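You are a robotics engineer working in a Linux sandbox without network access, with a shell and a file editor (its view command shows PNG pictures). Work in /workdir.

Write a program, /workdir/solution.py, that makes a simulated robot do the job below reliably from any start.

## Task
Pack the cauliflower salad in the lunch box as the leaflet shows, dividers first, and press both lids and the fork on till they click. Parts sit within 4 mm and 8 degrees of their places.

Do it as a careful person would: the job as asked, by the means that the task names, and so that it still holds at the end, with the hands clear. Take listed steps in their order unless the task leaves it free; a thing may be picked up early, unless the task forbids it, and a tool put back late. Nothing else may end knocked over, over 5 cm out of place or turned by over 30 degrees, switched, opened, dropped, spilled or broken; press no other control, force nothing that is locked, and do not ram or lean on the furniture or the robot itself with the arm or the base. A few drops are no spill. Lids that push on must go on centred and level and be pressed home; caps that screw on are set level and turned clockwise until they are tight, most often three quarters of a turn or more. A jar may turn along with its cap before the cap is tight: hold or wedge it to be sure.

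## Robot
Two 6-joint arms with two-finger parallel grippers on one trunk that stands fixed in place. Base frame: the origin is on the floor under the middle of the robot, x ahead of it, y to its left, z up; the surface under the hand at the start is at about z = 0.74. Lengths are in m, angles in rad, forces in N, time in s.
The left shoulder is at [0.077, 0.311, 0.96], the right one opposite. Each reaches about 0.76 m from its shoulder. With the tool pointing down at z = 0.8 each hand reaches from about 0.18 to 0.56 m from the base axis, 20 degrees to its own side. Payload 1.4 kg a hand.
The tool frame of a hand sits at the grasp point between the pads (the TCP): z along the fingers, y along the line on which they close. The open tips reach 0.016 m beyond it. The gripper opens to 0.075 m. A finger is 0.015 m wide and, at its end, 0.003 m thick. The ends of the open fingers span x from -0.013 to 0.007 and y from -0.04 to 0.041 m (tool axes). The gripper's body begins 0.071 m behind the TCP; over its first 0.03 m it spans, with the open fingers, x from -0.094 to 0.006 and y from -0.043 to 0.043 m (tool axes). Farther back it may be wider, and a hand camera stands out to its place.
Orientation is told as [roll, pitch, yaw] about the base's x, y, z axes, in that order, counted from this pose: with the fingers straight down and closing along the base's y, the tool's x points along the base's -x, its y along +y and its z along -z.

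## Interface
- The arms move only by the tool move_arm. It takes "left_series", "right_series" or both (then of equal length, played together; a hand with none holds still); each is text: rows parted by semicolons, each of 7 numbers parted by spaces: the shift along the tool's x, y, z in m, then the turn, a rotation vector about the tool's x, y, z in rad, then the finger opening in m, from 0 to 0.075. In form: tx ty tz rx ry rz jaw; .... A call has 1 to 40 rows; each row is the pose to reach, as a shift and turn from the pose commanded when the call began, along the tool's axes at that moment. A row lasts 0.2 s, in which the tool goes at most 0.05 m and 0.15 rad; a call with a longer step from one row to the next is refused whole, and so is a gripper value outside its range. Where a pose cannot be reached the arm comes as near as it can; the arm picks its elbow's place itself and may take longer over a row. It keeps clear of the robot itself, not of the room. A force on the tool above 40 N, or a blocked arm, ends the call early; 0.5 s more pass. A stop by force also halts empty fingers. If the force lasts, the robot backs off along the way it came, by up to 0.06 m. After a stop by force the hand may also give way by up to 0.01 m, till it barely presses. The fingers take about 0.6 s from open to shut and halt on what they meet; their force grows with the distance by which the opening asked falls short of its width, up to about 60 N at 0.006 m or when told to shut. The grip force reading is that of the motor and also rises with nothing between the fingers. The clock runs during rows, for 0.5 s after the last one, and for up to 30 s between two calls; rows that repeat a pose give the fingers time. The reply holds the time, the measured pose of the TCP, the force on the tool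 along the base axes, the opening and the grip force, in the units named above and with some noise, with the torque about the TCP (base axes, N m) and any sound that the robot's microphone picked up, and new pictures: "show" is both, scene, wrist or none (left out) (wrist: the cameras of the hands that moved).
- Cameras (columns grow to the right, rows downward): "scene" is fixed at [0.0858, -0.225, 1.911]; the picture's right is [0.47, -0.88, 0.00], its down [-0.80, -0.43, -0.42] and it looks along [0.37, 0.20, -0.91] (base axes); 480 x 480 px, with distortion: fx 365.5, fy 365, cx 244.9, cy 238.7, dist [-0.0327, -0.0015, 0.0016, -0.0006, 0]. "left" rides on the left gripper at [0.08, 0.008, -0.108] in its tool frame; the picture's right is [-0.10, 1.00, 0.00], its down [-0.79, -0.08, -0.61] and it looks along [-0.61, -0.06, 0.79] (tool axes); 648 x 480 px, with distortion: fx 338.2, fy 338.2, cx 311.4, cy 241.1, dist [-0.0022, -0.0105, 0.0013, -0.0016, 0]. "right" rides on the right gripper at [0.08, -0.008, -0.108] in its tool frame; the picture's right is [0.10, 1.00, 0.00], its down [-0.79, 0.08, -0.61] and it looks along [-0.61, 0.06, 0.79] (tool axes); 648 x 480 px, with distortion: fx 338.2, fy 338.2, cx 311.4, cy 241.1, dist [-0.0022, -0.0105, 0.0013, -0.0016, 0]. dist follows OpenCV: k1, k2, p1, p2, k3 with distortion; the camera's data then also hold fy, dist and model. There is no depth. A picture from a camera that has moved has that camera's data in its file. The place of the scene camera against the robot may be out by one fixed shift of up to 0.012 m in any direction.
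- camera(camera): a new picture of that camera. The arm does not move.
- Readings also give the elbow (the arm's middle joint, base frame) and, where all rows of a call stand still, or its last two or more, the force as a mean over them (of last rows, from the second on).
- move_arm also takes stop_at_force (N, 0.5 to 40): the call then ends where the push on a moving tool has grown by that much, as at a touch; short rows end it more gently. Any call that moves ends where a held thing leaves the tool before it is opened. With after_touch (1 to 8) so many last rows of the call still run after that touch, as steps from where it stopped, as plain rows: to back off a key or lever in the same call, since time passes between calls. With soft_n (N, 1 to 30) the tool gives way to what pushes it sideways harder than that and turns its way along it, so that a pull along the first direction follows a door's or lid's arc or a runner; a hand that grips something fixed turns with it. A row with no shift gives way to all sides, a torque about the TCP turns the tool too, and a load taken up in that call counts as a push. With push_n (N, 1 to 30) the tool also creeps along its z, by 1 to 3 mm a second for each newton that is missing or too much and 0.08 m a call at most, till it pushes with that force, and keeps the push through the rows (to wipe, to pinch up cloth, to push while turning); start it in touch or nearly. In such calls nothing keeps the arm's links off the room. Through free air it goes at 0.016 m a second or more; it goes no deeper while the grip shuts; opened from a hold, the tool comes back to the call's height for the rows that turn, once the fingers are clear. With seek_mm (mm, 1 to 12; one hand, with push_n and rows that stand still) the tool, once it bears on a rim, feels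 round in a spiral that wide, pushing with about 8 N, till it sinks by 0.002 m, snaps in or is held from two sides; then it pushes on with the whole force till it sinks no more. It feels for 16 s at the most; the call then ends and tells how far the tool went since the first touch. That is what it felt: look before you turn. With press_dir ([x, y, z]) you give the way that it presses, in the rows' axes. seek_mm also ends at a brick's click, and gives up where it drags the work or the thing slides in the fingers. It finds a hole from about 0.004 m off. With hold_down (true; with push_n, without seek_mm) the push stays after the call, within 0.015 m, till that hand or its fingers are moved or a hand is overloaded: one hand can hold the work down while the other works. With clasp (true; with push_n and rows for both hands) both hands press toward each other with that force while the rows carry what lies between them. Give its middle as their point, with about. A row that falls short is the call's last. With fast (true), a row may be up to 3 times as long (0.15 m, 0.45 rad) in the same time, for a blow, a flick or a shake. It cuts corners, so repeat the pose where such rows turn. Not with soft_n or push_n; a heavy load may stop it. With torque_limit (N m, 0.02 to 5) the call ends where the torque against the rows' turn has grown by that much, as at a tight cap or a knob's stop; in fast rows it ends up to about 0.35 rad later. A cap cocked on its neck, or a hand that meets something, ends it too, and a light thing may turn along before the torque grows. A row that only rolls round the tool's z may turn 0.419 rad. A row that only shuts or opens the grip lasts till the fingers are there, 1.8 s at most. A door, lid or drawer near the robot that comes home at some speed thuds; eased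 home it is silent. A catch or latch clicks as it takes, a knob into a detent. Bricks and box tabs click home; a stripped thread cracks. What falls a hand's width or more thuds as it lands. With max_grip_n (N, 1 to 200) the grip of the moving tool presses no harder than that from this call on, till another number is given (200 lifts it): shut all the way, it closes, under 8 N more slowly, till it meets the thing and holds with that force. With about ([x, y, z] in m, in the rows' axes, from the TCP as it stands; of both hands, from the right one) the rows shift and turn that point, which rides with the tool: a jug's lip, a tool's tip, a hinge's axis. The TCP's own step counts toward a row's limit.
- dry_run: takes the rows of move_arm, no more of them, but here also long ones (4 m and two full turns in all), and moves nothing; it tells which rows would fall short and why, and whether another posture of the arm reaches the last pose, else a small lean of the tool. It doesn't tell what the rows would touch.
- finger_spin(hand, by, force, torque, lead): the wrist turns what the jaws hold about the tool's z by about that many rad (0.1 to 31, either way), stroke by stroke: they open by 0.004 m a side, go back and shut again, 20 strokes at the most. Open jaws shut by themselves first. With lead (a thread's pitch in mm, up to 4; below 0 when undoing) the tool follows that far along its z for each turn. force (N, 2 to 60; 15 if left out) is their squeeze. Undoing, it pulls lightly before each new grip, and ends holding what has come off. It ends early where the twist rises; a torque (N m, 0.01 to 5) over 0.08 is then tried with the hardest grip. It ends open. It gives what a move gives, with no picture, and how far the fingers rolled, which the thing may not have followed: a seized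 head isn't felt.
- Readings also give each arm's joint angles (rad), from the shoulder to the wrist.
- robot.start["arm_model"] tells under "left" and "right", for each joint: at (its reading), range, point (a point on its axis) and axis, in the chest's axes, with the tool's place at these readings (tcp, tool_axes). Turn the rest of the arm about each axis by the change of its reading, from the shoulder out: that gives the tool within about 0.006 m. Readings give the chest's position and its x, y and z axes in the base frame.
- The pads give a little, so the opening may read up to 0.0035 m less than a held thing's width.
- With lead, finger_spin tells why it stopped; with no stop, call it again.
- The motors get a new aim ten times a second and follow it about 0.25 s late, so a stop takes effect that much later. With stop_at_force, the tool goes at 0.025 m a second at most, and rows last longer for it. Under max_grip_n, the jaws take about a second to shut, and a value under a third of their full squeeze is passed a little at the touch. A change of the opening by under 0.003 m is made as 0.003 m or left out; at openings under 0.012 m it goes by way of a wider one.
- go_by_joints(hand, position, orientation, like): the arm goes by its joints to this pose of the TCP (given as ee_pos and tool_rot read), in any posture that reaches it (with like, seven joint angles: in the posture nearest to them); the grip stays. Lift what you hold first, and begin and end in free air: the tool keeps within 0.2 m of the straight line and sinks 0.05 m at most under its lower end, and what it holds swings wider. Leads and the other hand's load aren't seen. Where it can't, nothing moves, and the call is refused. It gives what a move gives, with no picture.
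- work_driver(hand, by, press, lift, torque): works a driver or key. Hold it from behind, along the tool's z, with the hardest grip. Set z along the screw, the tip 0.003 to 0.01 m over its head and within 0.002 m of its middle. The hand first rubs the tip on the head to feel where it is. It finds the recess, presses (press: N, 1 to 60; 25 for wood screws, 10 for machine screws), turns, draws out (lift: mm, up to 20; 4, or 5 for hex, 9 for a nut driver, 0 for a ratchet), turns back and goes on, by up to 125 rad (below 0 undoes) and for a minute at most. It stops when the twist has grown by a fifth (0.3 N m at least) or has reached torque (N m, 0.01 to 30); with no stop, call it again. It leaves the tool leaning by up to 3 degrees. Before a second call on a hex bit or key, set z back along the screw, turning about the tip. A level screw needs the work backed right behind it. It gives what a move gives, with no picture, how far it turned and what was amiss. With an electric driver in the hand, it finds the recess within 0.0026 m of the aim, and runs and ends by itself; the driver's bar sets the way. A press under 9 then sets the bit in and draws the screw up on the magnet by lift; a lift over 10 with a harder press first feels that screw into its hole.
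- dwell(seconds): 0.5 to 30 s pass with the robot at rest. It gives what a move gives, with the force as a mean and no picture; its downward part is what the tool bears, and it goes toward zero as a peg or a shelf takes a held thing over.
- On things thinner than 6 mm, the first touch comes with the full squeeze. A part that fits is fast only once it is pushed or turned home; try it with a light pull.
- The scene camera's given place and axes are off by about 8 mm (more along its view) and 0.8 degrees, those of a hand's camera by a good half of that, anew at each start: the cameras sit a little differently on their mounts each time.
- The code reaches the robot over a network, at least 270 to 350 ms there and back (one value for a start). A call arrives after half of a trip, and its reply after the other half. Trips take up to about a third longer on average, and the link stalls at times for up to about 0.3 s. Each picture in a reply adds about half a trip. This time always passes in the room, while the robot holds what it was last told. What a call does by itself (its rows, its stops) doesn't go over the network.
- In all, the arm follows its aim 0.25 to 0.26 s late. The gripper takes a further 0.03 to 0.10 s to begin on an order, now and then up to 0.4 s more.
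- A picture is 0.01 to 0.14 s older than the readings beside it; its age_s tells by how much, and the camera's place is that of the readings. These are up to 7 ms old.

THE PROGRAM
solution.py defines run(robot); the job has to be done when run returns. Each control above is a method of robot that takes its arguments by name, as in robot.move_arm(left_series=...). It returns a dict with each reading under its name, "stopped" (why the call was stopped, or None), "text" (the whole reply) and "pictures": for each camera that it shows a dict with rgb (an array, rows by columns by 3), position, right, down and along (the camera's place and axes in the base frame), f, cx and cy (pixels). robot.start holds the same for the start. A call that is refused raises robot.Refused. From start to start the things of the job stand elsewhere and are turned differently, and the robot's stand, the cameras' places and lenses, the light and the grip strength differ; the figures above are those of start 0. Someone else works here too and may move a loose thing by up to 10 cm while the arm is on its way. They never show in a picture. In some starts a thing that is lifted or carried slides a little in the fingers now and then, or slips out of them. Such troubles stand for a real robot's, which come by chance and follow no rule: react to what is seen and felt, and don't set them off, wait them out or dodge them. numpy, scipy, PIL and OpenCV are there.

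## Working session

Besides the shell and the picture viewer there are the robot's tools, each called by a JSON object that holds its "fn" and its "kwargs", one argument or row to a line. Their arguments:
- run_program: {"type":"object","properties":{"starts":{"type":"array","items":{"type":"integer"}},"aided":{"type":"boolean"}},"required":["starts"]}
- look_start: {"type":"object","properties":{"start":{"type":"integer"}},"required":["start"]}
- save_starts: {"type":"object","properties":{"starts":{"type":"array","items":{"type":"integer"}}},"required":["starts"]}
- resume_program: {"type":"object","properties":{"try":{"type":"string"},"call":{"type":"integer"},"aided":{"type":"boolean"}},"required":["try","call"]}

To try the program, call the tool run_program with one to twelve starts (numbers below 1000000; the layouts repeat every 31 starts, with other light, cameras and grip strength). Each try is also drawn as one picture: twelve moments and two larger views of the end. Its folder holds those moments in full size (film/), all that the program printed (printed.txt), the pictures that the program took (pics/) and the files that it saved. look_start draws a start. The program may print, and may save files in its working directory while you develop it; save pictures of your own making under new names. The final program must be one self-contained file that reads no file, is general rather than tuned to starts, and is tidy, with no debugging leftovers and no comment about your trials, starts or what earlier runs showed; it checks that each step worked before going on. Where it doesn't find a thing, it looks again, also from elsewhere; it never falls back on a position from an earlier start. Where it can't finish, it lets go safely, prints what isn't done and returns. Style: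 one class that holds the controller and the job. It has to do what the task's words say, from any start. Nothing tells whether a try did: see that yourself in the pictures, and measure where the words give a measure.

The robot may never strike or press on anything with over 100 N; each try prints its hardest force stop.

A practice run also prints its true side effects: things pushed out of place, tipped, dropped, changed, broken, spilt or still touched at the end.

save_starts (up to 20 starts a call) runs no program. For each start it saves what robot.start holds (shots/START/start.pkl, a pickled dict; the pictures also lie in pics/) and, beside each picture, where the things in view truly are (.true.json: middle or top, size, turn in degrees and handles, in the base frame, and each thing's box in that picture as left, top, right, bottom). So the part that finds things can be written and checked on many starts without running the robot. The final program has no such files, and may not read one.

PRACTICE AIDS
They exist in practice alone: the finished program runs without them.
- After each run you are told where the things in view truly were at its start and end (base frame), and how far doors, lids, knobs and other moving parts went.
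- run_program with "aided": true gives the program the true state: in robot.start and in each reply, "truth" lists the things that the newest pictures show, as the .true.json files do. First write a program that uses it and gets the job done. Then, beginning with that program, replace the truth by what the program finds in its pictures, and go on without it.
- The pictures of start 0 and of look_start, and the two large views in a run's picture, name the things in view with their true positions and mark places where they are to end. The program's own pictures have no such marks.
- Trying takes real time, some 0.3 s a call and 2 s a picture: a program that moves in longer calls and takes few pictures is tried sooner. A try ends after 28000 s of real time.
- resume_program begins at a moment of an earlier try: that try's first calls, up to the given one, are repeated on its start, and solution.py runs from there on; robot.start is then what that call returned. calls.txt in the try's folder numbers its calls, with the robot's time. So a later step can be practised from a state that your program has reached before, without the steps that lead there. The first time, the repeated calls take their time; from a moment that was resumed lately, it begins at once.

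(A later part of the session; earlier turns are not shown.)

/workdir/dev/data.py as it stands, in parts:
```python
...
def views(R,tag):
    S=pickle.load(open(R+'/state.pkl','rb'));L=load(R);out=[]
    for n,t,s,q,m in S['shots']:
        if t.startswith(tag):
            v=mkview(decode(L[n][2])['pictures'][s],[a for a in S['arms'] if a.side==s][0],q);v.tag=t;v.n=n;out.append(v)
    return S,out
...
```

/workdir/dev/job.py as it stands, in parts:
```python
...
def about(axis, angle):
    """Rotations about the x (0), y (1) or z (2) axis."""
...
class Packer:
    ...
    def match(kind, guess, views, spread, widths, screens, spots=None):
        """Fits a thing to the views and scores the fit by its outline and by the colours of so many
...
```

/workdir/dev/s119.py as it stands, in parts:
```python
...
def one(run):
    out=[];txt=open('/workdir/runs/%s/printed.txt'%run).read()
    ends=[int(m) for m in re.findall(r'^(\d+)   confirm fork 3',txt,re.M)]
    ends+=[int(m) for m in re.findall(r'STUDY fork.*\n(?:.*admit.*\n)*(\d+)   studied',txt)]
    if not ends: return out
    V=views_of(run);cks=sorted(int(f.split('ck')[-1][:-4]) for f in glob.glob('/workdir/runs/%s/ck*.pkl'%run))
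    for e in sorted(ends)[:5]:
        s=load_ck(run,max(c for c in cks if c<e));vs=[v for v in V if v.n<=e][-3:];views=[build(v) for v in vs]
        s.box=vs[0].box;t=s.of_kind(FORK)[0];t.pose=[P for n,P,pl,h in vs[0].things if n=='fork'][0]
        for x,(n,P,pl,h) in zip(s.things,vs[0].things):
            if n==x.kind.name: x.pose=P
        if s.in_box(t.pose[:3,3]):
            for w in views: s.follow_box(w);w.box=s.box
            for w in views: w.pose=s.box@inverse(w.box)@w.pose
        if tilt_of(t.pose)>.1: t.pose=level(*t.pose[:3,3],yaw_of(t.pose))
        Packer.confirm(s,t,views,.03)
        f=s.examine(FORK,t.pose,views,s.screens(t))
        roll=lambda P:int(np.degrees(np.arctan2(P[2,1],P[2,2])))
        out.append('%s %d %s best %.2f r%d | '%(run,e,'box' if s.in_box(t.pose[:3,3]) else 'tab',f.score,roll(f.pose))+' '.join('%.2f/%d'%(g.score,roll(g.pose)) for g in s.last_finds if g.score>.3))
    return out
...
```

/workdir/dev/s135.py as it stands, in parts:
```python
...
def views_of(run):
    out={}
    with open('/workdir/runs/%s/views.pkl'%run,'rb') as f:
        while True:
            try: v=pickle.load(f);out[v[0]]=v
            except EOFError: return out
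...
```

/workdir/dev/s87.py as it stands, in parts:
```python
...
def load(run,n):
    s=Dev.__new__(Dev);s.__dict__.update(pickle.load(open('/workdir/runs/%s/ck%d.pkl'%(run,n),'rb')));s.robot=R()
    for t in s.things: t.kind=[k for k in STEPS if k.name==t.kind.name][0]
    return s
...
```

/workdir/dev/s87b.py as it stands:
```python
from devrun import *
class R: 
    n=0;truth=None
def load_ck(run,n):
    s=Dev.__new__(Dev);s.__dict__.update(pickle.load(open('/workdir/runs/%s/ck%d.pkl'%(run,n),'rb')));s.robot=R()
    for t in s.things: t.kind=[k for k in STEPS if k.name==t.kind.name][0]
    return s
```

```bash
cd /workdir/dev && grep -v admit ../runs/049_start162/printed.txt | sed -n '1,/DONE divider/p' | cut -c1-130 | tail -n +71; sed -n 1,175p src/a_base.py
```

```text
329   grip sc0.97 seen0.37 w 2.0 d [0.1, 0.0, 0.0] [-0.0, -0.0, 0.0] e[3.3, -0.8, 2.2] t0/1
336   down [0.2, 0.1, 1.1] [0.1, -0.2, 0.2] att [-5.0, 43.0, -0.0] F [1.0, 3.0, 2.0]
336   let go est[0.2, -2.8, 1.2] t0 F [1.0, 3.0, 2.0]
339   confirm divider 1 sc1.00 seen0.74 d [-0.3, -0.7, -0.1] est[-0.3, -0.7, -0.1] t0 TRUE[0.0, -0.5, 0.0] t0
339 PICK divider [ 0.436 -0.021] left cost0.5 direct
342   confirm divider 1 sc1.00 seen0.98 d [0.4, -0.6, 0.2] e[0.0, -1.3, 1.6] t0/0
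352   down [-0.1, -0.3, 0.3] [0.1, -0.0, -0.1] att [-90.0, 22.0, 0.0] F [1.0, 0.0, 3.0]
356   grip sc0.81 seen0.35 w 2.0 d [0.7, 0.0, 0.3] [0.0, -0.1, -0.0] e[0.9, -1.0, 2.1] t0/1
363   grip sc0.84 seen0.35 w 2.0 d [0.1, 0.0, 0.1] [0.0, 0.1, -0.0] e[1.1, -0.9, 1.9] t0/1
367   down [8.7, -5.1, 43.0] [-1.4, -2.0, -0.1] att [-5.0, 22.0, 0.0] F [2.0, -1.0, 4.0]
369   grip sc0.81 seen0.35 w 2.0 d [-0.2, 0.0, 0.3] [0.0, -0.2, -0.0] e[0.8, -1.0, 1.4] t2/1
374   grip sc0.84 seen0.35 w 2.0 d [0.1, -0.0, 0.0] [0.0, 0.1, -0.0] e[0.9, -0.8, 2.5] t0/1
378   down [6.7, -5.0, 43.4] [-1.4, -1.9, -0.2] att [-5.0, 22.0, -0.0] F [-8.0, 5.0, 1.0]
380   grip sc0.85 seen0.35 w 2.0 d [-0.2, 0.0, 0.2] [0.0, -0.2, 0.0] e[1.1, -1.6, 1.1] t1/0
385   grip sc0.86 seen0.35 w 2.0 d [0.1, -0.0, 0.0] [0.0, 0.1, -0.0] e[0.6, -0.2, 1.1] t0/1
390   down [6.3, -3.5, 39.9] [-1.1, -1.4, -0.2] att [-5.0, 22.0, 0.0] F [-2.0, 1.0, 5.0]
392   grip sc0.84 seen0.35 w 2.0 d [-0.0, 0.0, 0.0] [0.0, 0.1, -0.0] e[1.9, -1.0, 1.8] t0/0
397   grip sc0.81 seen0.35 w 2.0 d [0.0, 0.0, -0.0] [0.0, 0.0, -0.0] e[1.9, -0.7, 0.7] t0/1
400   grip sc0.83 seen0.35 w 2.0 d [0.0, -0.0, -0.0] [0.0, 0.0, 0.0] e[2.0, -0.5, 2.1] t0/1
405   down [4.0, -2.8, 43.9] [-0.7, -1.3, 0.0] att [-4.0, 22.0, 0.0] F [-3.0, 2.0, 2.0]
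407   grip sc0.84 seen0.35 w 2.0 d [-0.0, 0.0, 0.1] [0.0, 0.0, -0.0] e[2.2, -0.7, 1.4] t1/1
412   grip sc0.90 seen0.32 w 2.0 d [0.1, 0.0, -0.0] [-0.0, 0.0, -0.0] e[2.6, -0.3, 1.5] t0/1
418   down [8.0, -4.3, 42.2] [-1.5, -1.9, 0.1] att [-4.0, 22.0, 0.0] F [-6.0, 4.0, 4.0]
420   grip sc0.83 seen0.35 w 2.0 d [-0.1, -0.0, 0.1] [0.0, -0.1, 0.0] e[2.2, -1.0, 0.7] t1/2
425   grip sc0.82 seen0.35 w 2.0 d [-0.0, -0.0, 0.0] [0.0, -0.1, -0.0] e[2.4, -0.8, 1.5] t0/0
429   grip sc0.92 seen0.32 w 2.0 d [-0.0, 0.0, 0.1] [0.0, 0.0, -0.0] e[3.5, -1.0, 0.7] t0/0
433   down [4.0, -2.6, 42.1] [-0.6, -1.3, 0.2] att [-4.0, 22.0, 0.0] F [0.0, -0.0, 4.0]
435   grip sc0.84 seen0.35 w 2.0 d [-0.1, -0.0, 0.1] [0.0, -0.0, -0.0] e[3.5, -1.0, 1.6] t0/1
437   grip sc0.83 seen0.35 w 2.0 d [0.0, 0.0, 0.0] [-0.0, -0.0, 0.0] e[3.7, -1.8, 1.3] t0/1
442   grip sc0.83 seen0.35 w 2.0 d [-0.0, -0.0, 0.0] [0.0, -0.0, 0.0] e[3.7, -2.0, 2.1] t0/1
446   down [6.8, -3.1, 42.9] [-1.4, -1.4, -0.2] att [-4.0, 22.0, 0.0] F [-10.0, 6.0, 1.0]
448   grip sc0.83 seen0.35 w 2.0 d [0.1, -0.0, -0.2] [-0.0, 0.1, 0.0] e[2.9, -1.6, 0.9] t1/1
453   grip sc0.80 seen0.35 w 2.0 d [0.0, 0.0, 0.0] [-0.0, 0.0, -0.0] e[0.2, 0.6, -0.4] t0/1
458   grip sc0.81 seen0.35 w 2.0 d [-0.0, -0.0, 0.1] [0.0, -0.0, -0.0] e[0.3, 0.3, 0.3] t0/1
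468   down [6.3, -4.4, 42.1] [-0.4, -2.2, 0.0] att [-4.0, 22.0, 0.0] F [-8.0, 3.0, 5.0]
470   grip sc0.92 seen0.32 w 2.0 d [0.0, 0.0, -0.2] [-0.0, 0.1, 0.0] e[2.0, -1.5, 1.0] t1/2
473   grip sc0.92 seen0.32 w 2.0 d [0.0, 0.0, -0.0] [-0.0, -0.0, 0.0] e[0.3, -0.4, 0.3] t0/0
475   grip sc0.84 seen0.35 w 2.0 d [-0.1, -0.0, 0.0] [-0.0, -0.1, 0.0] e[0.5, 0.0, -0.3] t0/0
481   down [0.5, 0.7, 0.7] [-0.5, -0.0, -0.1] att [-3.0, 22.0, 0.0] F [2.0, -2.0, 6.0]
481   let go est[-3.1, 0.5, 0.8] t0 F [2.0, -2.0, 6.0]
484   confirm divider 1 sc0.97 seen0.79 d [-1.1, 0.3, -0.1] est[-1.1, 0.2, -0.1] t0 TRUE[0.0, -0.1, 0.0] t0
484 DONE divider
"""Packs the cauliflower salad into the lunch box as the leaflet shows.

The arms are soft and their readings are off, so the program first calibrates each arm and hand
camera on the lunch box. It then finds every part in the hand cameras' pictures, plans grips that
are clear of the surroundings, and checks each step by picture, by feel or by its click.

Lengths are in m and angles in rad. A pose is a 4 x 4 matrix; the origin of a thing is the middle
of its underside. The box's x axis points to its far wall, its y axis away from the cup rings.
"""
from types import SimpleNamespace as Record

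import cv2
import numpy as np
from scipy.optimize import least_squares
from scipy.spatial.transform import Rotation

TABLE = 0.74
UP = np.array([0.0, 0.0, 1.0])
OPEN = 0.075
RELAY = 1.5         # the planner's cost of setting a thing down on its way
HOVER = 0.07        # from this far above a grip the hand takes its last look


# ---------------------------------------------------------------------------------- geometry

def frame(rot=np.eye(3), pos=(0.0, 0.0, 0.0)):
    """Poses from rotations and positions, which may both be stacked."""
    shape = np.broadcast_shapes(np.shape(rot)[:-2], np.shape(pos)[:-1])
    pose = np.zeros(shape + (4, 4))
    pose[..., :3, :3], pose[..., :3, 3], pose[..., 3, 3] = rot, pos, 1.0
    return pose


def about(axis, angle):
    """Rotations about the x (0), y (1) or z (2) axis."""
    i, j = (axis + 1) % 3, (axis + 2) % 3
    rot = np.zeros(np.shape(angle) + (3, 3))
    rot[..., axis, axis] = 1.0
    rot[..., i, i] = rot[..., j, j] = np.cos(angle)
    rot[..., j, i], rot[..., i, j] = np.sin(angle), -np.sin(angle)
    return rot


def level(x, y, z, yaw=0.0):
    return frame(about(2, yaw), (x, y, z))


def shift(x=0.0, y=0.0, z=0.0):
    return frame(pos=(x, y, z))


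def raised(pose, height):
    return shift(z=height) @ pose


def inverse(pose):
    return np.linalg.inv(pose)


def apply(pose, points):
    return points @ np.swapaxes(pose[..., :3, :3], -1, -2) + pose[..., None, :3, 3]


def moved(pose, step):
    """The pose shifted by step[:3] and turned about its own origin by the vector step[3:]."""
    return frame(Rotation.from_rotvec(step[3:]).as_matrix() @ pose[:3, :3], pose[:3, 3] + step[:3])


def offset(pose, origin):
    """The step that takes origin to pose: the inverse of moved."""
    turn = Rotation.from_matrix(pose[..., :3, :3] @ np.swapaxes(origin[..., :3, :3], -1, -2))
    return np.concatenate([pose[..., :3, 3] - origin[..., :3, 3], turn.as_rotvec()], -1)


def length(vectors):
    return np.linalg.norm(vectors, axis=-1)


def unit(vectors):
    return vectors / (length(vectors)[..., None] + 1e-12)


def yaw_of(pose):
    return np.arctan2(pose[1, 0], pose[0, 0])


def tilt_of(pose):
    return np.arccos(np.clip(pose[2, 2], -1, 1))


def grid(*axes):
    """All combinations of the values, one to a row."""
    return np.stack(np.meshgrid(*axes, indexing="ij"), -1).reshape(-1, len(axes)).astype(float)


FINGERS_DOWN = np.diag([-1.0, 1.0, -1.0])


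def attitude(heading, lean, roll=0.0):
    """Rotation of the tool; with a lean the fingers point forward along the heading."""
    return about(2, heading) @ about(1, -lean) @ about(0, roll) @ FINGERS_DOWN


def angles_of(tool):
    """Heading, lean and roll of a tool pose."""
    return Rotation.from_matrix(tool[:3, :3] @ FINGERS_DOWN).as_euler("ZYX") * (1, -1, 1)


def eased(steps):
    """The shares of a way of so many full steps, from a gentle start to a gentle end."""
    count = int(1.25 * steps) + 1
    speed = np.minimum(np.minimum(np.arange(count), np.arange(count)[::-1]) + 0.7, 1 + count / 6)
    return np.cumsum(speed)[:, None] / speed.sum()


def line(start, end, step=0.02, turn=0.08):
    """Tool poses from start (left out) to end. A change of heading alone keeps a load level."""
    a, b = angles_of(start), angles_of(end)
    way = end[:3, 3] - start[:3, 3]
    share = eased(max(length(way) / step, length(b - a) / turn))
    return frame(attitude(*(a + share * (b - a)).T), start[:3, 3] + share * way)


def solid(pose, size, corner=0.0):
    """An obstacle on this pose: a block, or an upright cylinder if the corners have a radius."""
    half = np.array(size) / 2
    return Record(pose=pose @ shift(z=half[2]), half=half, corner=corner)


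def carried(pose, blocks):
    """Solids that are given in the frame of a pose, in the base frame."""
    return [Record(pose=pose @ block.pose, half=block.half, corner=block.corner) for block in blocks]


def thickened(blocks, point):
    """The solids with each thin wall made thick on the side away from a point, so that a finger
    there cannot seem to reach through it."""
    grown = []
    for block in blocks:
        more = 0.007 * (block.half < 0.002) * (1, 1, 0)
        away = np.sign((block.pose[:3, 3] - point) @ block.pose[:3, :3])
        grown.append(Record(pose=block.pose @ frame(pos=more * away), half=block.half + more, corner=block.corner))
    return grown


def distance(points, block):
    """Signed distance of points from a solid."""
    gap = np.abs((points - block.pose[:3, 3]) @ block.pose[:3, :3]) - block.half
    x, y, z = gap[..., 0] + block.corner, gap[..., 1] + block.corner, gap[..., 2]
    side = np.hypot(np.maximum(x, 0), np.maximum(y, 0)) + np.minimum(np.maximum(x, y), 0) - block.corner
    return np.hypot(np.maximum(side, 0), np.maximum(z, 0)) + np.minimum(np.maximum(side, z), 0)


def nearest(points, blocks, most):
    """The distance of points from the nearest of the solids, as far as it is less than most."""
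    least = np.full(points.shape[:-1], float(most))
    low, high = points.reshape(-1, 3).min(0, initial=9), points.reshape(-1, 3).max(0, initial=-9)
    for block in blocks:
        middle, extent = block.pose[:3, 3], np.abs(block.pose[:3, :3]) @ block.half + most
        if (middle + extent > low).all() and (middle - extent < high).all():
            near = np.abs(points[..., 2] - middle[2]) < extent[2]
            near &= np.abs(points[..., 1] - middle[1]) < extent[1]
            near &= np.abs(points[..., 0] - middle[0]) < extent[0]
            least[near] = np.minimum(least[near], distance(points[near], block))
    return least


def blocked(eye, points, block):
    """Whether the solid lies on the line of sight to each point, and not merely right at the point."""
    start = (eye - block.pose[:3, 3]) @ block.pose[:3, :3]
    way = (points - eye) @ block.pose[:3, :3] + 1e-12
    a, b = (-block.half - start) / way, (block.half - 0.001 * UP - start) / way
    enter, leave = np.minimum(a, b).max(-1), np.maximum(a, b).min(-1)
    if block.corner:
        pace = length(way[:, :2])
```

```bash
cd /workdir/dev && cat s129.py; sed -n 175,308p src/a_base.py
```

```text
from devrun import *
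import sys
L=load('/workdir/runs/'+sys.argv[1]);side=sys.argv[2];a,b=int(sys.argv[3]),int(sys.argv[4]);every=int(sys.argv[5])
pose=forward(side,read_joints(side,L[0][2]));acc=[]
for n,(name,kw,r) in enumerate(L):
    if name=='move_arm' and side+'_series' in kw:
        row=np.array(kw[side+'_series'].split(';')[-1].split(),float)
        pose=pose@moved(np.eye(4),row[:6])
        q=read_joints(side,r);aim=backward(side,pose)
        acc.append((aim-q)*1e3)
        if a<=n<=b and len(acc)>=every:
            print(n,np.round(np.mean(acc,0)),'q',np.round(q,2),r[side+'_ft_force'],[l for l in r['text'].split('\n') if 'allow' in l][:1]);acc=[]
        if n<a: acc=[]
    if name=='go_by_joints' and kw['hand']==side:
        roll,pitch,yaw=kw['orientation'];pose=frame(attitude(yaw,-pitch,roll),kw['position']);print(n,'reset')
    if name=='go_by_joints' and kw['hand']!=side: print(n,'other reset',L[n-1][2]['stopped'])
    if name=='move_arm' and r['stopped'] and side+'_series' not in kw: pose=forward(side,read_joints(side,r));print(n,'emulated')
        pace = length(way[:, :2])
        closest = -(way[:, :2] @ start[:2]) / pace ** 2
        miss = length(start[:2] + closest[:, None] * way[:, :2])
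        chord = np.sqrt(np.maximum(block.corner ** 2 - miss ** 2, 0)) / pace
        enter, leave = np.maximum(enter, closest - chord), np.minimum(leave, closest + chord)
    return (enter < leave) & (enter > 0) & (enter < 1 - 0.004 / length(way))


# ---------------------------------------------------------------------------------- the arm

SHOULDER = {"left": np.array([0.06, 0.3, 0.96]), "right": np.array([0.06, -0.3, 0.96])}
UPPER_ARM, FOREARM, WRIST = 0.264, np.array([0.245, 0.0, 0.06]), 0.074
TCP_IN_WRIST = np.array([0.1663, 0.0, -0.044])
TOOL_IN_WRIST = np.array([[0.0, 0.0, 1.0], [0.0, 1.0, 0.0], [-1.0, 0.0, 0.0]])
LINKS = ((2, (0, 0, 0)), (1, (0.02, 0, 0)), (1, (0, 0, UPPER_ARM)), (1, FOREARM), (2, (WRIST, 0, 0)), (0, (0, 0, 0)))
JOINT_LOW = np.array([-2.58, -1.535, -1.03, -1.535, -1.535, -2.059])
JOINT_HIGH = np.array([2.58, 2.059, 1.48, 1.535, 1.535, 2.059])
MIDDLE = np.array([0.0, 0.24, 0.2, 1.13, 0.0, 0.0])
BACKLASH = np.radians([0.155, 0.07, 0.0, 0.08, 0.13, 0.08])
# How far a joint's command must lead it before it moves down (first row) or up.
FRICTION_LAG = np.array([[-9, -35, -19, -21, -18, -15], [9, 25, 13, 21, 18, 15]]) / 1000
JOINT_STIFFNESS = np.array([80.0, 80.0, 80.0, 10.0, 10.0, 10.0])


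def chain(side, q):
    """Tool pose, points on the joints' axes and those axes, for (stacked) joint angles."""
    rot, pos, points, axes = np.eye(3), SHOULDER[side] + 0 * q[..., :3], [], []
    for joint, (axis, link) in enumerate(LINKS):
        pos = pos + rot @ np.array(link)
        rot = rot @ about(axis, q[..., joint])
        points.append(pos)
        axes.append(rot[..., axis])
    return frame(rot @ TOOL_IN_WRIST, pos + rot @ TCP_IN_WRIST), np.stack(points, -2), np.stack(axes, -2)


def forward(side, q):
    return chain(side, q)[0]


def jacobian(side, q, point=None):
    """Motion of a point that rides with the tool (the TCP if none is given) per joint."""
    tool, points, axes = chain(side, q)
    return np.vstack([np.cross(axes, (tool[:3, 3] if point is None else point) - points).T, axes.T])


def backward(side, tool):
    """Joint angles for (stacked) tool poses; NaN where the arm is too short."""
    rot = tool[..., :3, :3] @ TOOL_IN_WRIST.T
    wrist = tool[..., :3, 3] - rot @ TCP_IN_WRIST - SHOULDER[side]
    swing = np.arctan2(wrist[..., 1], wrist[..., 0])
    rot = about(2, -swing) @ rot
    pitch = np.arctan2(-rot[..., 2, 0], rot[..., 0, 0])
    x = length(wrist[..., :2]) - 0.02 - WRIST * np.cos(pitch)
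    z = wrist[..., 2] + WRIST * np.sin(pitch)
    fore = length(FOREARM)
    cosine = (x * x + z * z - UPPER_ARM ** 2 - fore ** 2) / (2 * UPPER_ARM * fore)
    bend = np.arccos(np.where(np.abs(cosine) < 1, cosine, np.nan))
    lift = np.arctan2(x, z) - np.arctan2(fore * np.sin(bend), UPPER_ARM + fore * np.cos(bend))
    elbow = bend - np.arctan2(FOREARM[0], FOREARM[2])
    return np.stack([swing, lift, elbow, pitch - lift - elbow, np.arcsin(np.clip(rot[..., 1, 0], -1, 1)),
                     np.arctan2(-rot[..., 1, 2], rot[..., 1, 1])], -1)


def read_joints(side, reply):
    """Joint angles from a reply, sharpened by the more finely told pose of the tool."""
    a, sign = reply[side + "_joint angles"], 1 if side == "right" else -1
    q = np.array([sign * a[0], a[1], a[3] - np.pi / 2, a[4], sign * (np.pi / 2 - a[5]), sign * a[6]])
    roll, pitch, yaw = reply[side + "_tool_rot"]
    told = frame(attitude(yaw, -pitch, roll), reply[side + "_ee_pos"])
    weight = np.repeat([10.0, 1.7], 3)
    rows = np.vstack([jacobian(side, q) * weight[:, None], np.eye(6)])
    return q + np.linalg.lstsq(rows, np.r_[offset(told, forward(side, q)) * weight, np.zeros(6)], rcond=None)[0]


def joint_errors(errors, q):
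    """True less read joint angles: zero offsets, and sag under the weight of the links."""
    fore = np.cos(q[..., 1] + q[..., 2] - 0.24)
    hand = np.cos(q[..., 1] + q[..., 2] + q[..., 3])
    load = np.zeros(np.shape(q))
    load[..., 3] = 1.35 * hand
    load[..., 2] = load[..., 3] + 5.1 * fore
    load[..., 1] = load[..., 2] + 8.2 * np.sin(q[..., 1])
    return errors[:6] + np.r_[0, errors[17:20], 0, 0] * load


def stand_error(side, errors):
    """The shift and tilt of the arm's foot, given that the TCP is read about right in a middle posture."""
    foot = shift(*SHOULDER[side])
    drift = forward(side, MIDDLE + joint_errors(errors, MIDDLE))[:3, 3] - forward(side, MIDDLE)[:3, 3]
    return moved(foot, np.r_[errors[6:9] - drift, errors[9:11], 0]) @ inverse(foot)


def true_tool(side, errors, q):
    return stand_error(side, errors) @ forward(side, q + joint_errors(errors, q))


def true_mount(mount, errors):
    return moved(mount, errors[11:17])


# Errors of an arm: 6 joint zeros, shift (3) and tilt (2) of its foot, camera mount (6), sag (3).
USUAL_ERRORS = np.r_[np.zeros(17), 0.0008, 0.0, 0.009]
ERROR_SPREAD = np.r_[0.015, 0.015, 0.015, 0.04, 0.04, 0.06, [0.003] * 3, [0.01] * 2,
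                     [0.006] * 3, [0.008] * 3, 0.001, 0.001, 0.004]
FINGERTIP = np.array([0.0065, 0.0015, 0.015])       # the corner that the camera sees, from the pad


def wrist_motor(side, tools):
    """Points on the motor that stands out from the wrist, away from the robot, for (stacked) tool poses."""
    wrist = apply(tools, -TCP_IN_WRIST[None] @ TOOL_IN_WRIST)
    across = unit(np.cross(UP, wrist - SHOULDER[side]))
    axis = unit(np.cross(tools[..., None, :3, 2], across))
    along, around = grid([0.055, 0.091], np.arange(8) * np.pi / 4).T[..., None]
    return wrist + along * axis + 0.031 * (np.cos(around) * across + np.sin(around) * np.cross(axis, across))


def finger(jaw, z):
    """The four corners of a finger's cross-section at each z of the tool frame, in mm."""
    back = np.interp(-z, [-16, 7, 27, 37, 49], [-5, -26, -43, -58, -90])
    thick = np.interp(-z, [-16, 10, 19, 31, 50], [3, 7.5, 11, 16, 25])
    return np.stack([np.c_[x, 500 * jaw + y, z] for x in (0 * z + 7, back) for y in (0 * z, thick)], 1)


def hand_points(jaw):
    """Points on the edges of the fingers, and on the gripper, wrist and camera, in the tool frame."""
    edges = finger(jaw, np.r_[np.arange(16, -50, -3.5), -56]).reshape(-1, 3)
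    around = np.linspace(0, 2 * np.pi, 10, endpoint=False)
    rest = [grid([-94, 6], np.linspace(-1, 1, 9) * max(43, 500 * jaw + 15), [-56, -86]),
            grid(np.linspace(-80, -8, 6), [-43, 43], [-56, -86]),
            (80, 0, -108) + grid([-22, 0, 22], [-26, 0, 26], [-1, 25]) @ about(1, -0.66) * (1, 1, -1)]
    rest += [np.c_[-44 + r * np.cos(around), r * np.sin(around), 0 * around + h]
             for r, h in ((30, -125), (42, -170), (48, -240))]
    return np.vstack([edges, edges * (1, -1, 1)] + rest) / 1000
```

```bash
cd /workdir/dev && cat > s137.py <<'EOF'
from s135 import *
import re,json
runs=sorted(os.path.basename(d) for d in glob.glob('/workdir/runs/0[34]*_start*') if os.path.exists(d+'/views.pkl'))
out=[]
for run in runs:
    txt=open('/workdir/runs/%s/printed.txt'%run).read()
    if 'PICK divider' not in txt: continue
    lines=txt.split('DONE divider')[0].split('\n');L=load('/workdir/runs/'+run)
    if L[0][2]['time']>1: continue
    row=[];g=None
    for l in lines:
        if 'PICK divider' in l: row.append('\n     '+l.split()[-3][0] if False else '\n    |');g=None
        m=re.match(r'(\d+) +grip .* w [12]\.',l)
        if m: g=int(m.group(1))
        m=re.match(r'(\d+) +down \[([^\]]*)\].*att \[([^\]]*)\]',l)
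        if m and g:
            n=int(m.group(1));d=eval(m.group(2));att=eval(m.group(3))
            def rel(n):
                T=L[n][2].get('truth') or []
                b=[t for t in T if t['name']=='lunch box'];ds=[t for t in T if t['name']=='divider' and t['centre'][2]>0.775]
                if not b or not ds: return None
                yaw=np.radians(b[0]['turned']+90 if 'turned' in b[0] else b[0]['yaw']+90)
                p=about(2,-yaw)@(np.array(ds[0]['centre'])-b[0]['centre']);y=min((p[1]-s for s in SLOTS),key=abs)
                return p[0]*1e3,y*1e3,ds[0]['tilt']
            r=rel(g)
            if abs(att[0])<30:
                row.append('%s%s'%('(%.1f %.1f t%d)'%r if r else '(?)','OK' if d[2]<5 else '%d'%d[2]));out.append((run,g,n,r,d,att))
    print(run,' '.join(row).replace('\n    |','|'))
pickle.dump(out,open('offers.pkl','wb'))
EOF
OMP_NUM_THREADS=1 python s137.py 2>&1 | cut -c1-330
```

```text
030_start38 | (-1.0 -23.5 t0)OK | (0.0 34.5 t1)OK
031_start38 | (0.0 0.5 t0)39 (1.0 2.5 t0)OK | (5.0 5.0 t1)OK
033_start39 | (-0.9 -1.1 t1)OK | (-0.8 -0.9 t1)OK
033_start40 | (-0.4 -0.5 t1)43 (-0.5 1.5 t0)OK | (-1.4 -1.1 t1)OK
033_start41 | (0.4 0.5 t0)OK | (0.3 -1.1 t1)OK
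033_start42 | (0.3 -1.5 t1)OK | (-0.8 -0.2 t1)OK
034_start33 | (0.0 -0.5 t5)26 (2.2 1.5 t5)6 (1.2 0.5 t2)OK | (-1.0 0.0 t0)OK
034_start40 | (0.6 0.5 t3)OK | (-1.4 -1.1 t0)OK
034_start41 | (-0.6 -0.5 t1)OK | (0.4 -0.0 t0)OK
034_start42 | (0.2 -0.5 t0)5 | (0.3 -1.1 t1)OK
035_start42 | (-1.8 -0.6 t1)40 (-1.7 -1.6 t1)39 (-1.8 -0.6 t0)OK | (0.2 -0.1 t3)13 (1.1 1.0 t2)10 (-1.7 -1.2 t2)OK
035_start64 | (0.0 0.5 t0)OK | (0.0 0.0 t1)OK
035_start67 | (-0.8 0.5 t1)43 (-0.8 -0.5 t0)OK | (0.2 -0.0 t0)OK
035_start69 | (0.0 0.5 t1)OK | (1.0 0.0 t0)OK
038_start100 | (-1.0 -0.5 t0)45 (0.0 0.5 t0)42 (-1.2 0.5 t0)53 (2.8 0.6 t0)42 (0.0 1.5 t1)OK | (1.0 0.5 t0)OK | | | (-0.2 1.0 t0)OK
038_start62 | (-1.0 -0.5 t0)OK | (-1.0 -0.3 t0)OK
038_start63 | (0.2 0.5 t0)OK | (0.2 -0.1 t0)OK
038_start65 | (-0.2 -0.5 t0)OK | (0.6 -0.3 t2)40 (-0.5 0.6 t2)7 (-2.3 0.5 t2)41 (-0.1 -1.3 t2)8 (0.8 -0.2 t2)12 (-0.9 -2.4 t3)7 (-2.0 -1.5 t2)40 (3.8 0.1 t1)42 (-0.3 0.7 t2)OK
038_start66 | (-0.4 0.5 t1)OK | (-0.2 -0.1 t0)OK
038_start68 | (1.0 0.5 t3)9 (2.0 1.5 t3)OK | (0.0 -1.0 t0)43 (-1.0 0.0 t0)OK
039_start12 | (1.0 0.5 t0)OK | (-1.0 1.0 t0)OK
039_start13 | (-1.8 1.5 t0)OK | (0.2 -1.0 t0)OK
039_start14 | (-1.2 -0.2 t0)OK | (-0.1 0.5 t0)OK
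039_start15 | (1.0 0.5 t0)OK | (0.0 0.0 t0)OK
039_start16 | (-1.3 1.6 t0)39 (-1.3 1.6 t1)40 (-2.4 0.6 t0)39 (0.6 0.5 t0)41 (0.7 1.5 t0)40 (-0.4 -0.5 t0)40 (-5.4 0.8 t0)41 (2.7 1.4 t0)41 (0.7 1.5 t1)38 (-0.4 0.5 t0)39 (-1.4 0.6 t0)40 (0.6 0.5 t0)41 (-0.3 2.5 t0)42 (-0.4 -0.5 t1)41 (-3.4 -0.3 t0)OK | (-0.4 -0.0 t0)OK
039_start17 | (-1.0 0.5 t0)OK | (0.0 -1.0 t1)OK
046_start109 | (-0.3 1.5 t0)OK | (-0.4 -0.0 t2)OK
046_start126 | (0.0 0.5 t0)OK | (0.0 0.0 t0)OK
046_start129 | (0.2 0.5 t0)OK | (0.2 -0.0 t1)OK
046_start131 | (0.0 0.5 t0)OK | (0.0 0.0 t1)OK
046_start138 | (-1.2 -0.2 t0)OK | (-1.3 -0.4 t0)OK
046_start140 | (-0.4 0.5 t1)OK | (-0.4 1.0 t0)OK
049_start155 | (-1.0 -0.5 t0)OK | (-0.1 0.8 t0)OK
049_start158 | (-0.2 -0.5 t0)OK | (-1.3 0.6 t1)OK
049_start160 | (-0.8 0.5 t1)OK | (0.2 -1.0 t0)OK
049_start162 | (0.0 -0.5 t2)21 (1.0 0.5 t0)53 (0.0 -0.5 t1)26 (-0.5 2.5 t6)61 (-1.5 1.5 t5)49 (-0.5 2.5 t6)63 (-2.5 1.4 t5)46 (0.5 3.5 t6)68 (-1.5 1.5 t5)41 (-1.4 0.5 t5)55 | (-0.4 0.5 t1)37 (0.4 -0.5 t3)40 (-1.7 -1.6 t0)40 (-1.0 3.5 t0)37 (0.9 0.6 t1)40 (2.9 0.8 t0)42 (0.1 -1.5 t1)OK | (2.1 -1.0 t1)43 (1.1 -1.1 t1)43 (0.2 -2.2 
049_start165 | (-0.6 -0.5 t1)OK | (-0.6 -0.1 t0)OK
049_start167 | (2.0 0.5 t1)OK | (0.0 0.0 t1)OK
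049_start169 | (-0.3 -0.3 t0)OK | (-0.3 -0.5 t0)OK
049_start171 | (-2.4 0.6 t8)42 (-2.1 1.7 t6)45 (-0.4 0.5 t7)35 (-3.2 -0.2 t8)53 (2.0 0.4 t6)33 (2.0 -0.6 t6)32 (1.0 -0.5 t5)35 (1.0 -0.5 t5)35 (1.0 -0.5 t6)31 (0.8 -0.5 t5)35 (-112.7 -109.3 t3)7 (-111.5 -108.6 t2)7 (-36.0 -123.2 t2)5 (-33.0 -123.8 t3)6 | (-0.8 -0.1 t0)OK
```

```bash
cd /workdir/dev; wc -l src/*.py; cat mk.sh; cat ed.py; cat src/a_base.py
```

```text
   308 src/a_base.py
   309 src/b_pics.py
   243 src/c_things.py
   417 src/d_ctrl.py
   219 src/e_find.py
   367 src/f_plan.py
   163 src/g_job.py
  2026 total
#!/bin/bash
cd /workdir/dev; cat src/*.py > job.py
def sub(path,old,new,count=1):
    s=open(path).read();assert s.count(old)>=1,(path,old);open(path,'w').write(s.replace(old,new,count))
def between(path,a,b,new):
    s=open(path).read();i=s.index(a);j=s.index(b,i+1) if b else len(s);open(path,'w').write(s[:i]+new+s[j:])
A,B,C,D,E,F,G=['/workdir/dev/src/'+n+'.py' for n in('a_base','b_pics','c_things','d_ctrl','e_find','f_plan','g_job')]
"""Packs the cauliflower salad into the lunch box as the leaflet shows.

The arms are soft and their readings are off, so the program first calibrates each arm and hand
camera on the lunch box. It then finds every part in the hand cameras' pictures, plans grips that
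are clear of the surroundings, and checks each step by picture, by feel or by its click.

Lengths are in m and angles in rad. A pose is a 4 x 4 matrix; the origin of a thing is the middle
of its underside. The box's x axis points to its far wall, its y axis away from the cup rings.
"""
from types import SimpleNamespace as Record

import cv2
import numpy as np
from scipy.optimize import least_squares
from scipy.spatial.transform import Rotation

TABLE = 0.74
UP = np.array([0.0, 0.0, 1.0])
OPEN = 0.075
RELAY = 1.5         # the planner's cost of setting a thing down on its way
HOVER = 0.07        # from this far above a grip the hand takes its last look


# ---------------------------------------------------------------------------------- geometry

def frame(rot=np.eye(3), pos=(0.0, 0.0, 0.0)):
    """Poses from rotations and positions, which may both be stacked."""
    shape = np.broadcast_shapes(np.shape(rot)[:-2], np.shape(pos)[:-1])
    pose = np.zeros(shape + (4, 4))
    pose[..., :3, :3], pose[..., :3, 3], pose[..., 3, 3] = rot, pos, 1.0
    return pose


def about(axis, angle):
    """Rotations about the x (0), y (1) or z (2) axis."""
    i, j = (axis + 1) % 3, (axis + 2) % 3
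    rot = np.zeros(np.shape(angle) + (3, 3))
    rot[..., axis, axis] = 1.0
    rot[..., i, i] = rot[..., j, j] = np.cos(angle)
    rot[..., j, i], rot[..., i, j] = np.sin(angle), -np.sin(angle)
    return rot


def level(x, y, z, yaw=0.0):
    return frame(about(2, yaw), (x, y, z))


def shift(x=0.0, y=0.0, z=0.0):
    return frame(pos=(x, y, z))


def raised(pose, height):
    return shift(z=height) @ pose


def inverse(pose):
    return np.linalg.inv(pose)


def apply(pose, points):
    return points @ np.swapaxes(pose[..., :3, :3], -1, -2) + pose[..., None, :3, 3]


def moved(pose, step):
    """The pose shifted by step[:3] and turned about its own origin by the vector step[3:]."""
    return frame(Rotation.from_rotvec(step[3:]).as_matrix() @ pose[:3, :3], pose[:3, 3] + step[:3])


def offset(pose, origin):
    """The step that takes origin to pose: the inverse of moved."""
    turn = Rotation.from_matrix(pose[..., :3, :3] @ np.swapaxes(origin[..., :3, :3], -1, -2))
    return np.concatenate([pose[..., :3, 3] - origin[..., :3, 3], turn.as_rotvec()], -1)


def length(vectors):
    return np.linalg.norm(vectors, axis=-1)


def unit(vectors):
    return vectors / (length(vectors)[..., None] + 1e-12)


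def yaw_of(pose):
    return np.arctan2(pose[1, 0], pose[0, 0])


def tilt_of(pose):
    return np.arccos(np.clip(pose[2, 2], -1, 1))


def grid(*axes):
    """All combinations of the values, one to a row."""
    return np.stack(np.meshgrid(*axes, indexing="ij"), -1).reshape(-1, len(axes)).astype(float)


FINGERS_DOWN = np.diag([-1.0, 1.0, -1.0])


def attitude(heading, lean, roll=0.0):
    """Rotation of the tool; with a lean the fingers point forward along the heading."""
    return about(2, heading) @ about(1, -lean) @ about(0, roll) @ FINGERS_DOWN


def angles_of(tool):
    """Heading, lean and roll of a tool pose."""
    return Rotation.from_matrix(tool[:3, :3] @ FINGERS_DOWN).as_euler("ZYX") * (1, -1, 1)


def eased(steps):
    """The shares of a way of so many full steps, from a gentle start to a gentle end."""
    count = int(1.25 * steps) + 1
    speed = np.minimum(np.minimum(np.arange(count), np.arange(count)[::-1]) + 0.7, 1 + count / 6)
    return np.cumsum(speed)[:, None] / speed.sum()


def line(start, end, step=0.02, turn=0.08):
    """Tool poses from start (left out) to end. A change of heading alone keeps a load level."""
    a, b = angles_of(start), angles_of(end)
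    way = end[:3, 3] - start[:3, 3]
    share = eased(max(length(way) / step, length(b - a) / turn))
    return frame(attitude(*(a + share * (b - a)).T), start[:3, 3] + share * way)


def solid(pose, size, corner=0.0):
    """An obstacle on this pose: a block, or an upright cylinder if the corners have a radius."""
    half = np.array(size) / 2
    return Record(pose=pose @ shift(z=half[2]), half=half, corner=corner)


def carried(pose, blocks):
    """Solids that are given in the frame of a pose, in the base frame."""
    return [Record(pose=pose @ block.pose, half=block.half, corner=block.corner) for block in blocks]


def thickened(blocks, point):
    """The solids with each thin wall made thick on the side away from a point, so that a finger
    there cannot seem to reach through it."""
    grown = []
    for block in blocks:
        more = 0.007 * (block.half < 0.002) * (1, 1, 0)
        away = np.sign((block.pose[:3, 3] - point) @ block.pose[:3, :3])
        grown.append(Record(pose=block.pose @ frame(pos=more * away), half=block.half + more, corner=block.corner))
    return grown


def distance(points, block):
    """Signed distance of points from a solid."""
    gap = np.abs((points - block.pose[:3, 3]) @ block.pose[:3, :3]) - block.half
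    x, y, z = gap[..., 0] + block.corner, gap[..., 1] + block.corner, gap[..., 2]
    side = np.hypot(np.maximum(x, 0), np.maximum(y, 0)) + np.minimum(np.maximum(x, y), 0) - block.corner
    return np.hypot(np.maximum(side, 0), np.maximum(z, 0)) + np.minimum(np.maximum(side, z), 0)


def nearest(points, blocks, most):
    """The distance of points from the nearest of the solids, as far as it is less than most."""
    least = np.full(points.shape[:-1], float(most))
    low, high = points.reshape(-1, 3).min(0, initial=9), points.reshape(-1, 3).max(0, initial=-9)
    for block in blocks:
        middle, extent = block.pose[:3, 3], np.abs(block.pose[:3, :3]) @ block.half + most
        if (middle + extent > low).all() and (middle - extent < high).all():
            near = np.abs(points[..., 2] - middle[2]) < extent[2]
            near &= np.abs(points[..., 1] - middle[1]) < extent[1]
            near &= np.abs(points[..., 0] - middle[0]) < extent[0]
            least[near] = np.minimum(least[near], distance(points[near], block))
    return least


def blocked(eye, points, block):
    """Whether the solid lies on the line of sight to each point, and not merely right at the point."""
    start = (eye - block.pose[:3, 3]) @ block.pose[:3, :3]
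    way = (points - eye) @ block.pose[:3, :3] + 1e-12
    a, b = (-block.half - start) / way, (block.half - 0.001 * UP - start) / way
    enter, leave = np.minimum(a, b).max(-1), np.maximum(a, b).min(-1)
    if block.corner:
        pace = length(way[:, :2])
        closest = -(way[:, :2] @ start[:2]) / pace ** 2
        miss = length(start[:2] + closest[:, None] * way[:, :2])
        chord = np.sqrt(np.maximum(block.corner ** 2 - miss ** 2, 0)) / pace
        enter, leave = np.maximum(enter, closest - chord), np.minimum(leave, closest + chord)
    return (enter < leave) & (enter > 0) & (enter < 1 - 0.004 / length(way))


# ---------------------------------------------------------------------------------- the arm

SHOULDER = {"left": np.array([0.06, 0.3, 0.96]), "right": np.array([0.06, -0.3, 0.96])}
UPPER_ARM, FOREARM, WRIST = 0.264, np.array([0.245, 0.0, 0.06]), 0.074
TCP_IN_WRIST = np.array([0.1663, 0.0, -0.044])
TOOL_IN_WRIST = np.array([[0.0, 0.0, 1.0], [0.0, 1.0, 0.0], [-1.0, 0.0, 0.0]])
LINKS = ((2, (0, 0, 0)), (1, (0.02, 0, 0)), (1, (0, 0, UPPER_ARM)), (1, FOREARM), (2, (WRIST, 0, 0)), (0, (0, 0, 0)))
JOINT_LOW = np.array([-2.58, -1.535, -1.03, -1.535, -1.535, -2.059])
JOINT_HIGH = np.array([2.58, 2.059, 1.48, 1.535, 1.535, 2.059])
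MIDDLE = np.array([0.0, 0.24, 0.2, 1.13, 0.0, 0.0])
BACKLASH = np.radians([0.155, 0.07, 0.0, 0.08, 0.13, 0.08])
# How far a joint's command must lead it before it moves down (first row) or up.
FRICTION_LAG = np.array([[-9, -35, -19, -21, -18, -15], [9, 25, 13, 21, 18, 15]]) / 1000
JOINT_STIFFNESS = np.array([80.0, 80.0, 80.0, 10.0, 10.0, 10.0])


def chain(side, q):
    """Tool pose, points on the joints' axes and those axes, for (stacked) joint angles."""
    rot, pos, points, axes = np.eye(3), SHOULDER[side] + 0 * q[..., :3], [], []
    for joint, (axis, link) in enumerate(LINKS):
        pos = pos + rot @ np.array(link)
        rot = rot @ about(axis, q[..., joint])
        points.append(pos)
        axes.append(rot[..., axis])
    return frame(rot @ TOOL_IN_WRIST, pos + rot @ TCP_IN_WRIST), np.stack(points, -2), np.stack(axes, -2)


def forward(side, q):
    return chain(side, q)[0]


def jacobian(side, q, point=None):
    """Motion of a point that rides with the tool (the TCP if none is given) per joint."""
    tool, points, axes = chain(side, q)
    return np.vstack([np.cross(axes, (tool[:3, 3] if point is None else point) - points).T, axes.T])


def backward(side, tool):
    """Joint angles for (stacked) tool poses; NaN where the arm is too short."""
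    rot = tool[..., :3, :3] @ TOOL_IN_WRIST.T
    wrist = tool[..., :3, 3] - rot @ TCP_IN_WRIST - SHOULDER[side]
    swing = np.arctan2(wrist[..., 1], wrist[..., 0])
    rot = about(2, -swing) @ rot
    pitch = np.arctan2(-rot[..., 2, 0], rot[..., 0, 0])
    x = length(wrist[..., :2]) - 0.02 - WRIST * np.cos(pitch)
    z = wrist[..., 2] + WRIST * np.sin(pitch)
    fore = length(FOREARM)
    cosine = (x * x + z * z - UPPER_ARM ** 2 - fore ** 2) / (2 * UPPER_ARM * fore)
    bend = np.arccos(np.where(np.abs(cosine) < 1, cosine, np.nan))
    lift = np.arctan2(x, z) - np.arctan2(fore * np.sin(bend), UPPER_ARM + fore * np.cos(bend))
    elbow = bend - np.arctan2(FOREARM[0], FOREARM[2])
    return np.stack([swing, lift, elbow, pitch - lift - elbow, np.arcsin(np.clip(rot[..., 1, 0], -1, 1)),
                     np.arctan2(-rot[..., 1, 2], rot[..., 1, 1])], -1)


def read_joints(side, reply):
    """Joint angles from a reply, sharpened by the more finely told pose of the tool."""
    a, sign = reply[side + "_joint angles"], 1 if side == "right" else -1
    q = np.array([sign * a[0], a[1], a[3] - np.pi / 2, a[4], sign * (np.pi / 2 - a[5]), sign * a[6]])
    roll, pitch, yaw = reply[side + "_tool_rot"]
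    told = frame(attitude(yaw, -pitch, roll), reply[side + "_ee_pos"])
    weight = np.repeat([10.0, 1.7], 3)
    rows = np.vstack([jacobian(side, q) * weight[:, None], np.eye(6)])
    return q + np.linalg.lstsq(rows, np.r_[offset(told, forward(side, q)) * weight, np.zeros(6)], rcond=None)[0]


def joint_errors(errors, q):
    """True less read joint angles: zero offsets, and sag under the weight of the links."""
    fore = np.cos(q[..., 1] + q[..., 2] - 0.24)
    hand = np.cos(q[..., 1] + q[..., 2] + q[..., 3])
    load = np.zeros(np.shape(q))
    load[..., 3] = 1.35 * hand
    load[..., 2] = load[..., 3] + 5.1 * fore
    load[..., 1] = load[..., 2] + 8.2 * np.sin(q[..., 1])
    return errors[:6] + np.r_[0, errors[17:20], 0, 0] * load


def stand_error(side, errors):
    """The shift and tilt of the arm's foot, given that the TCP is read about right in a middle posture."""
    foot = shift(*SHOULDER[side])
    drift = forward(side, MIDDLE + joint_errors(errors, MIDDLE))[:3, 3] - forward(side, MIDDLE)[:3, 3]
    return moved(foot, np.r_[errors[6:9] - drift, errors[9:11], 0]) @ inverse(foot)


def true_tool(side, errors, q):
    return stand_error(side, errors) @ forward(side, q + joint_errors(errors, q))


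def true_mount(mount, errors):
    return moved(mount, errors[11:17])


# Errors of an arm: 6 joint zeros, shift (3) and tilt (2) of its foot, camera mount (6), sag (3).
USUAL_ERRORS = np.r_[np.zeros(17), 0.0008, 0.0, 0.009]
ERROR_SPREAD = np.r_[0.015, 0.015, 0.015, 0.04, 0.04, 0.06, [0.003] * 3, [0.01] * 2,
                     [0.006] * 3, [0.008] * 3, 0.001, 0.001, 0.004]
FINGERTIP = np.array([0.0065, 0.0015, 0.015])       # the corner that the camera sees, from the pad


def wrist_motor(side, tools):
    """Points on the motor that stands out from the wrist, away from the robot, for (stacked) tool poses."""
    wrist = apply(tools, -TCP_IN_WRIST[None] @ TOOL_IN_WRIST)
    across = unit(np.cross(UP, wrist - SHOULDER[side]))
    axis = unit(np.cross(tools[..., None, :3, 2], across))
    along, around = grid([0.055, 0.091], np.arange(8) * np.pi / 4).T[..., None]
    return wrist + along * axis + 0.031 * (np.cos(around) * across + np.sin(around) * np.cross(axis, across))


def finger(jaw, z):
    """The four corners of a finger's cross-section at each z of the tool frame, in mm."""
    back = np.interp(-z, [-16, 7, 27, 37, 49], [-5, -26, -43, -58, -90])
    thick = np.interp(-z, [-16, 10, 19, 31, 50], [3, 7.5, 11, 16, 25])
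    return np.stack([np.c_[x, 500 * jaw + y, z] for x in (0 * z + 7, back) for y in (0 * z, thick)], 1)


def hand_points(jaw):
    """Points on the edges of the fingers, and on the gripper, wrist and camera, in the tool frame."""
    edges = finger(jaw, np.r_[np.arange(16, -50, -3.5), -56]).reshape(-1, 3)
    around = np.linspace(0, 2 * np.pi, 10, endpoint=False)
    rest = [grid([-94, 6], np.linspace(-1, 1, 9) * max(43, 500 * jaw + 15), [-56, -86]),
            grid(np.linspace(-80, -8, 6), [-43, 43], [-56, -86]),
            (80, 0, -108) + grid([-22, 0, 22], [-26, 0, 26], [-1, 25]) @ about(1, -0.66) * (1, 1, -1)]
    rest += [np.c_[-44 + r * np.cos(around), r * np.sin(around), 0 * around + h]
             for r, h in ((30, -125), (42, -170), (48, -240))]
    return np.vstack([edges, edges * (1, -1, 1)] + rest) / 1000
```

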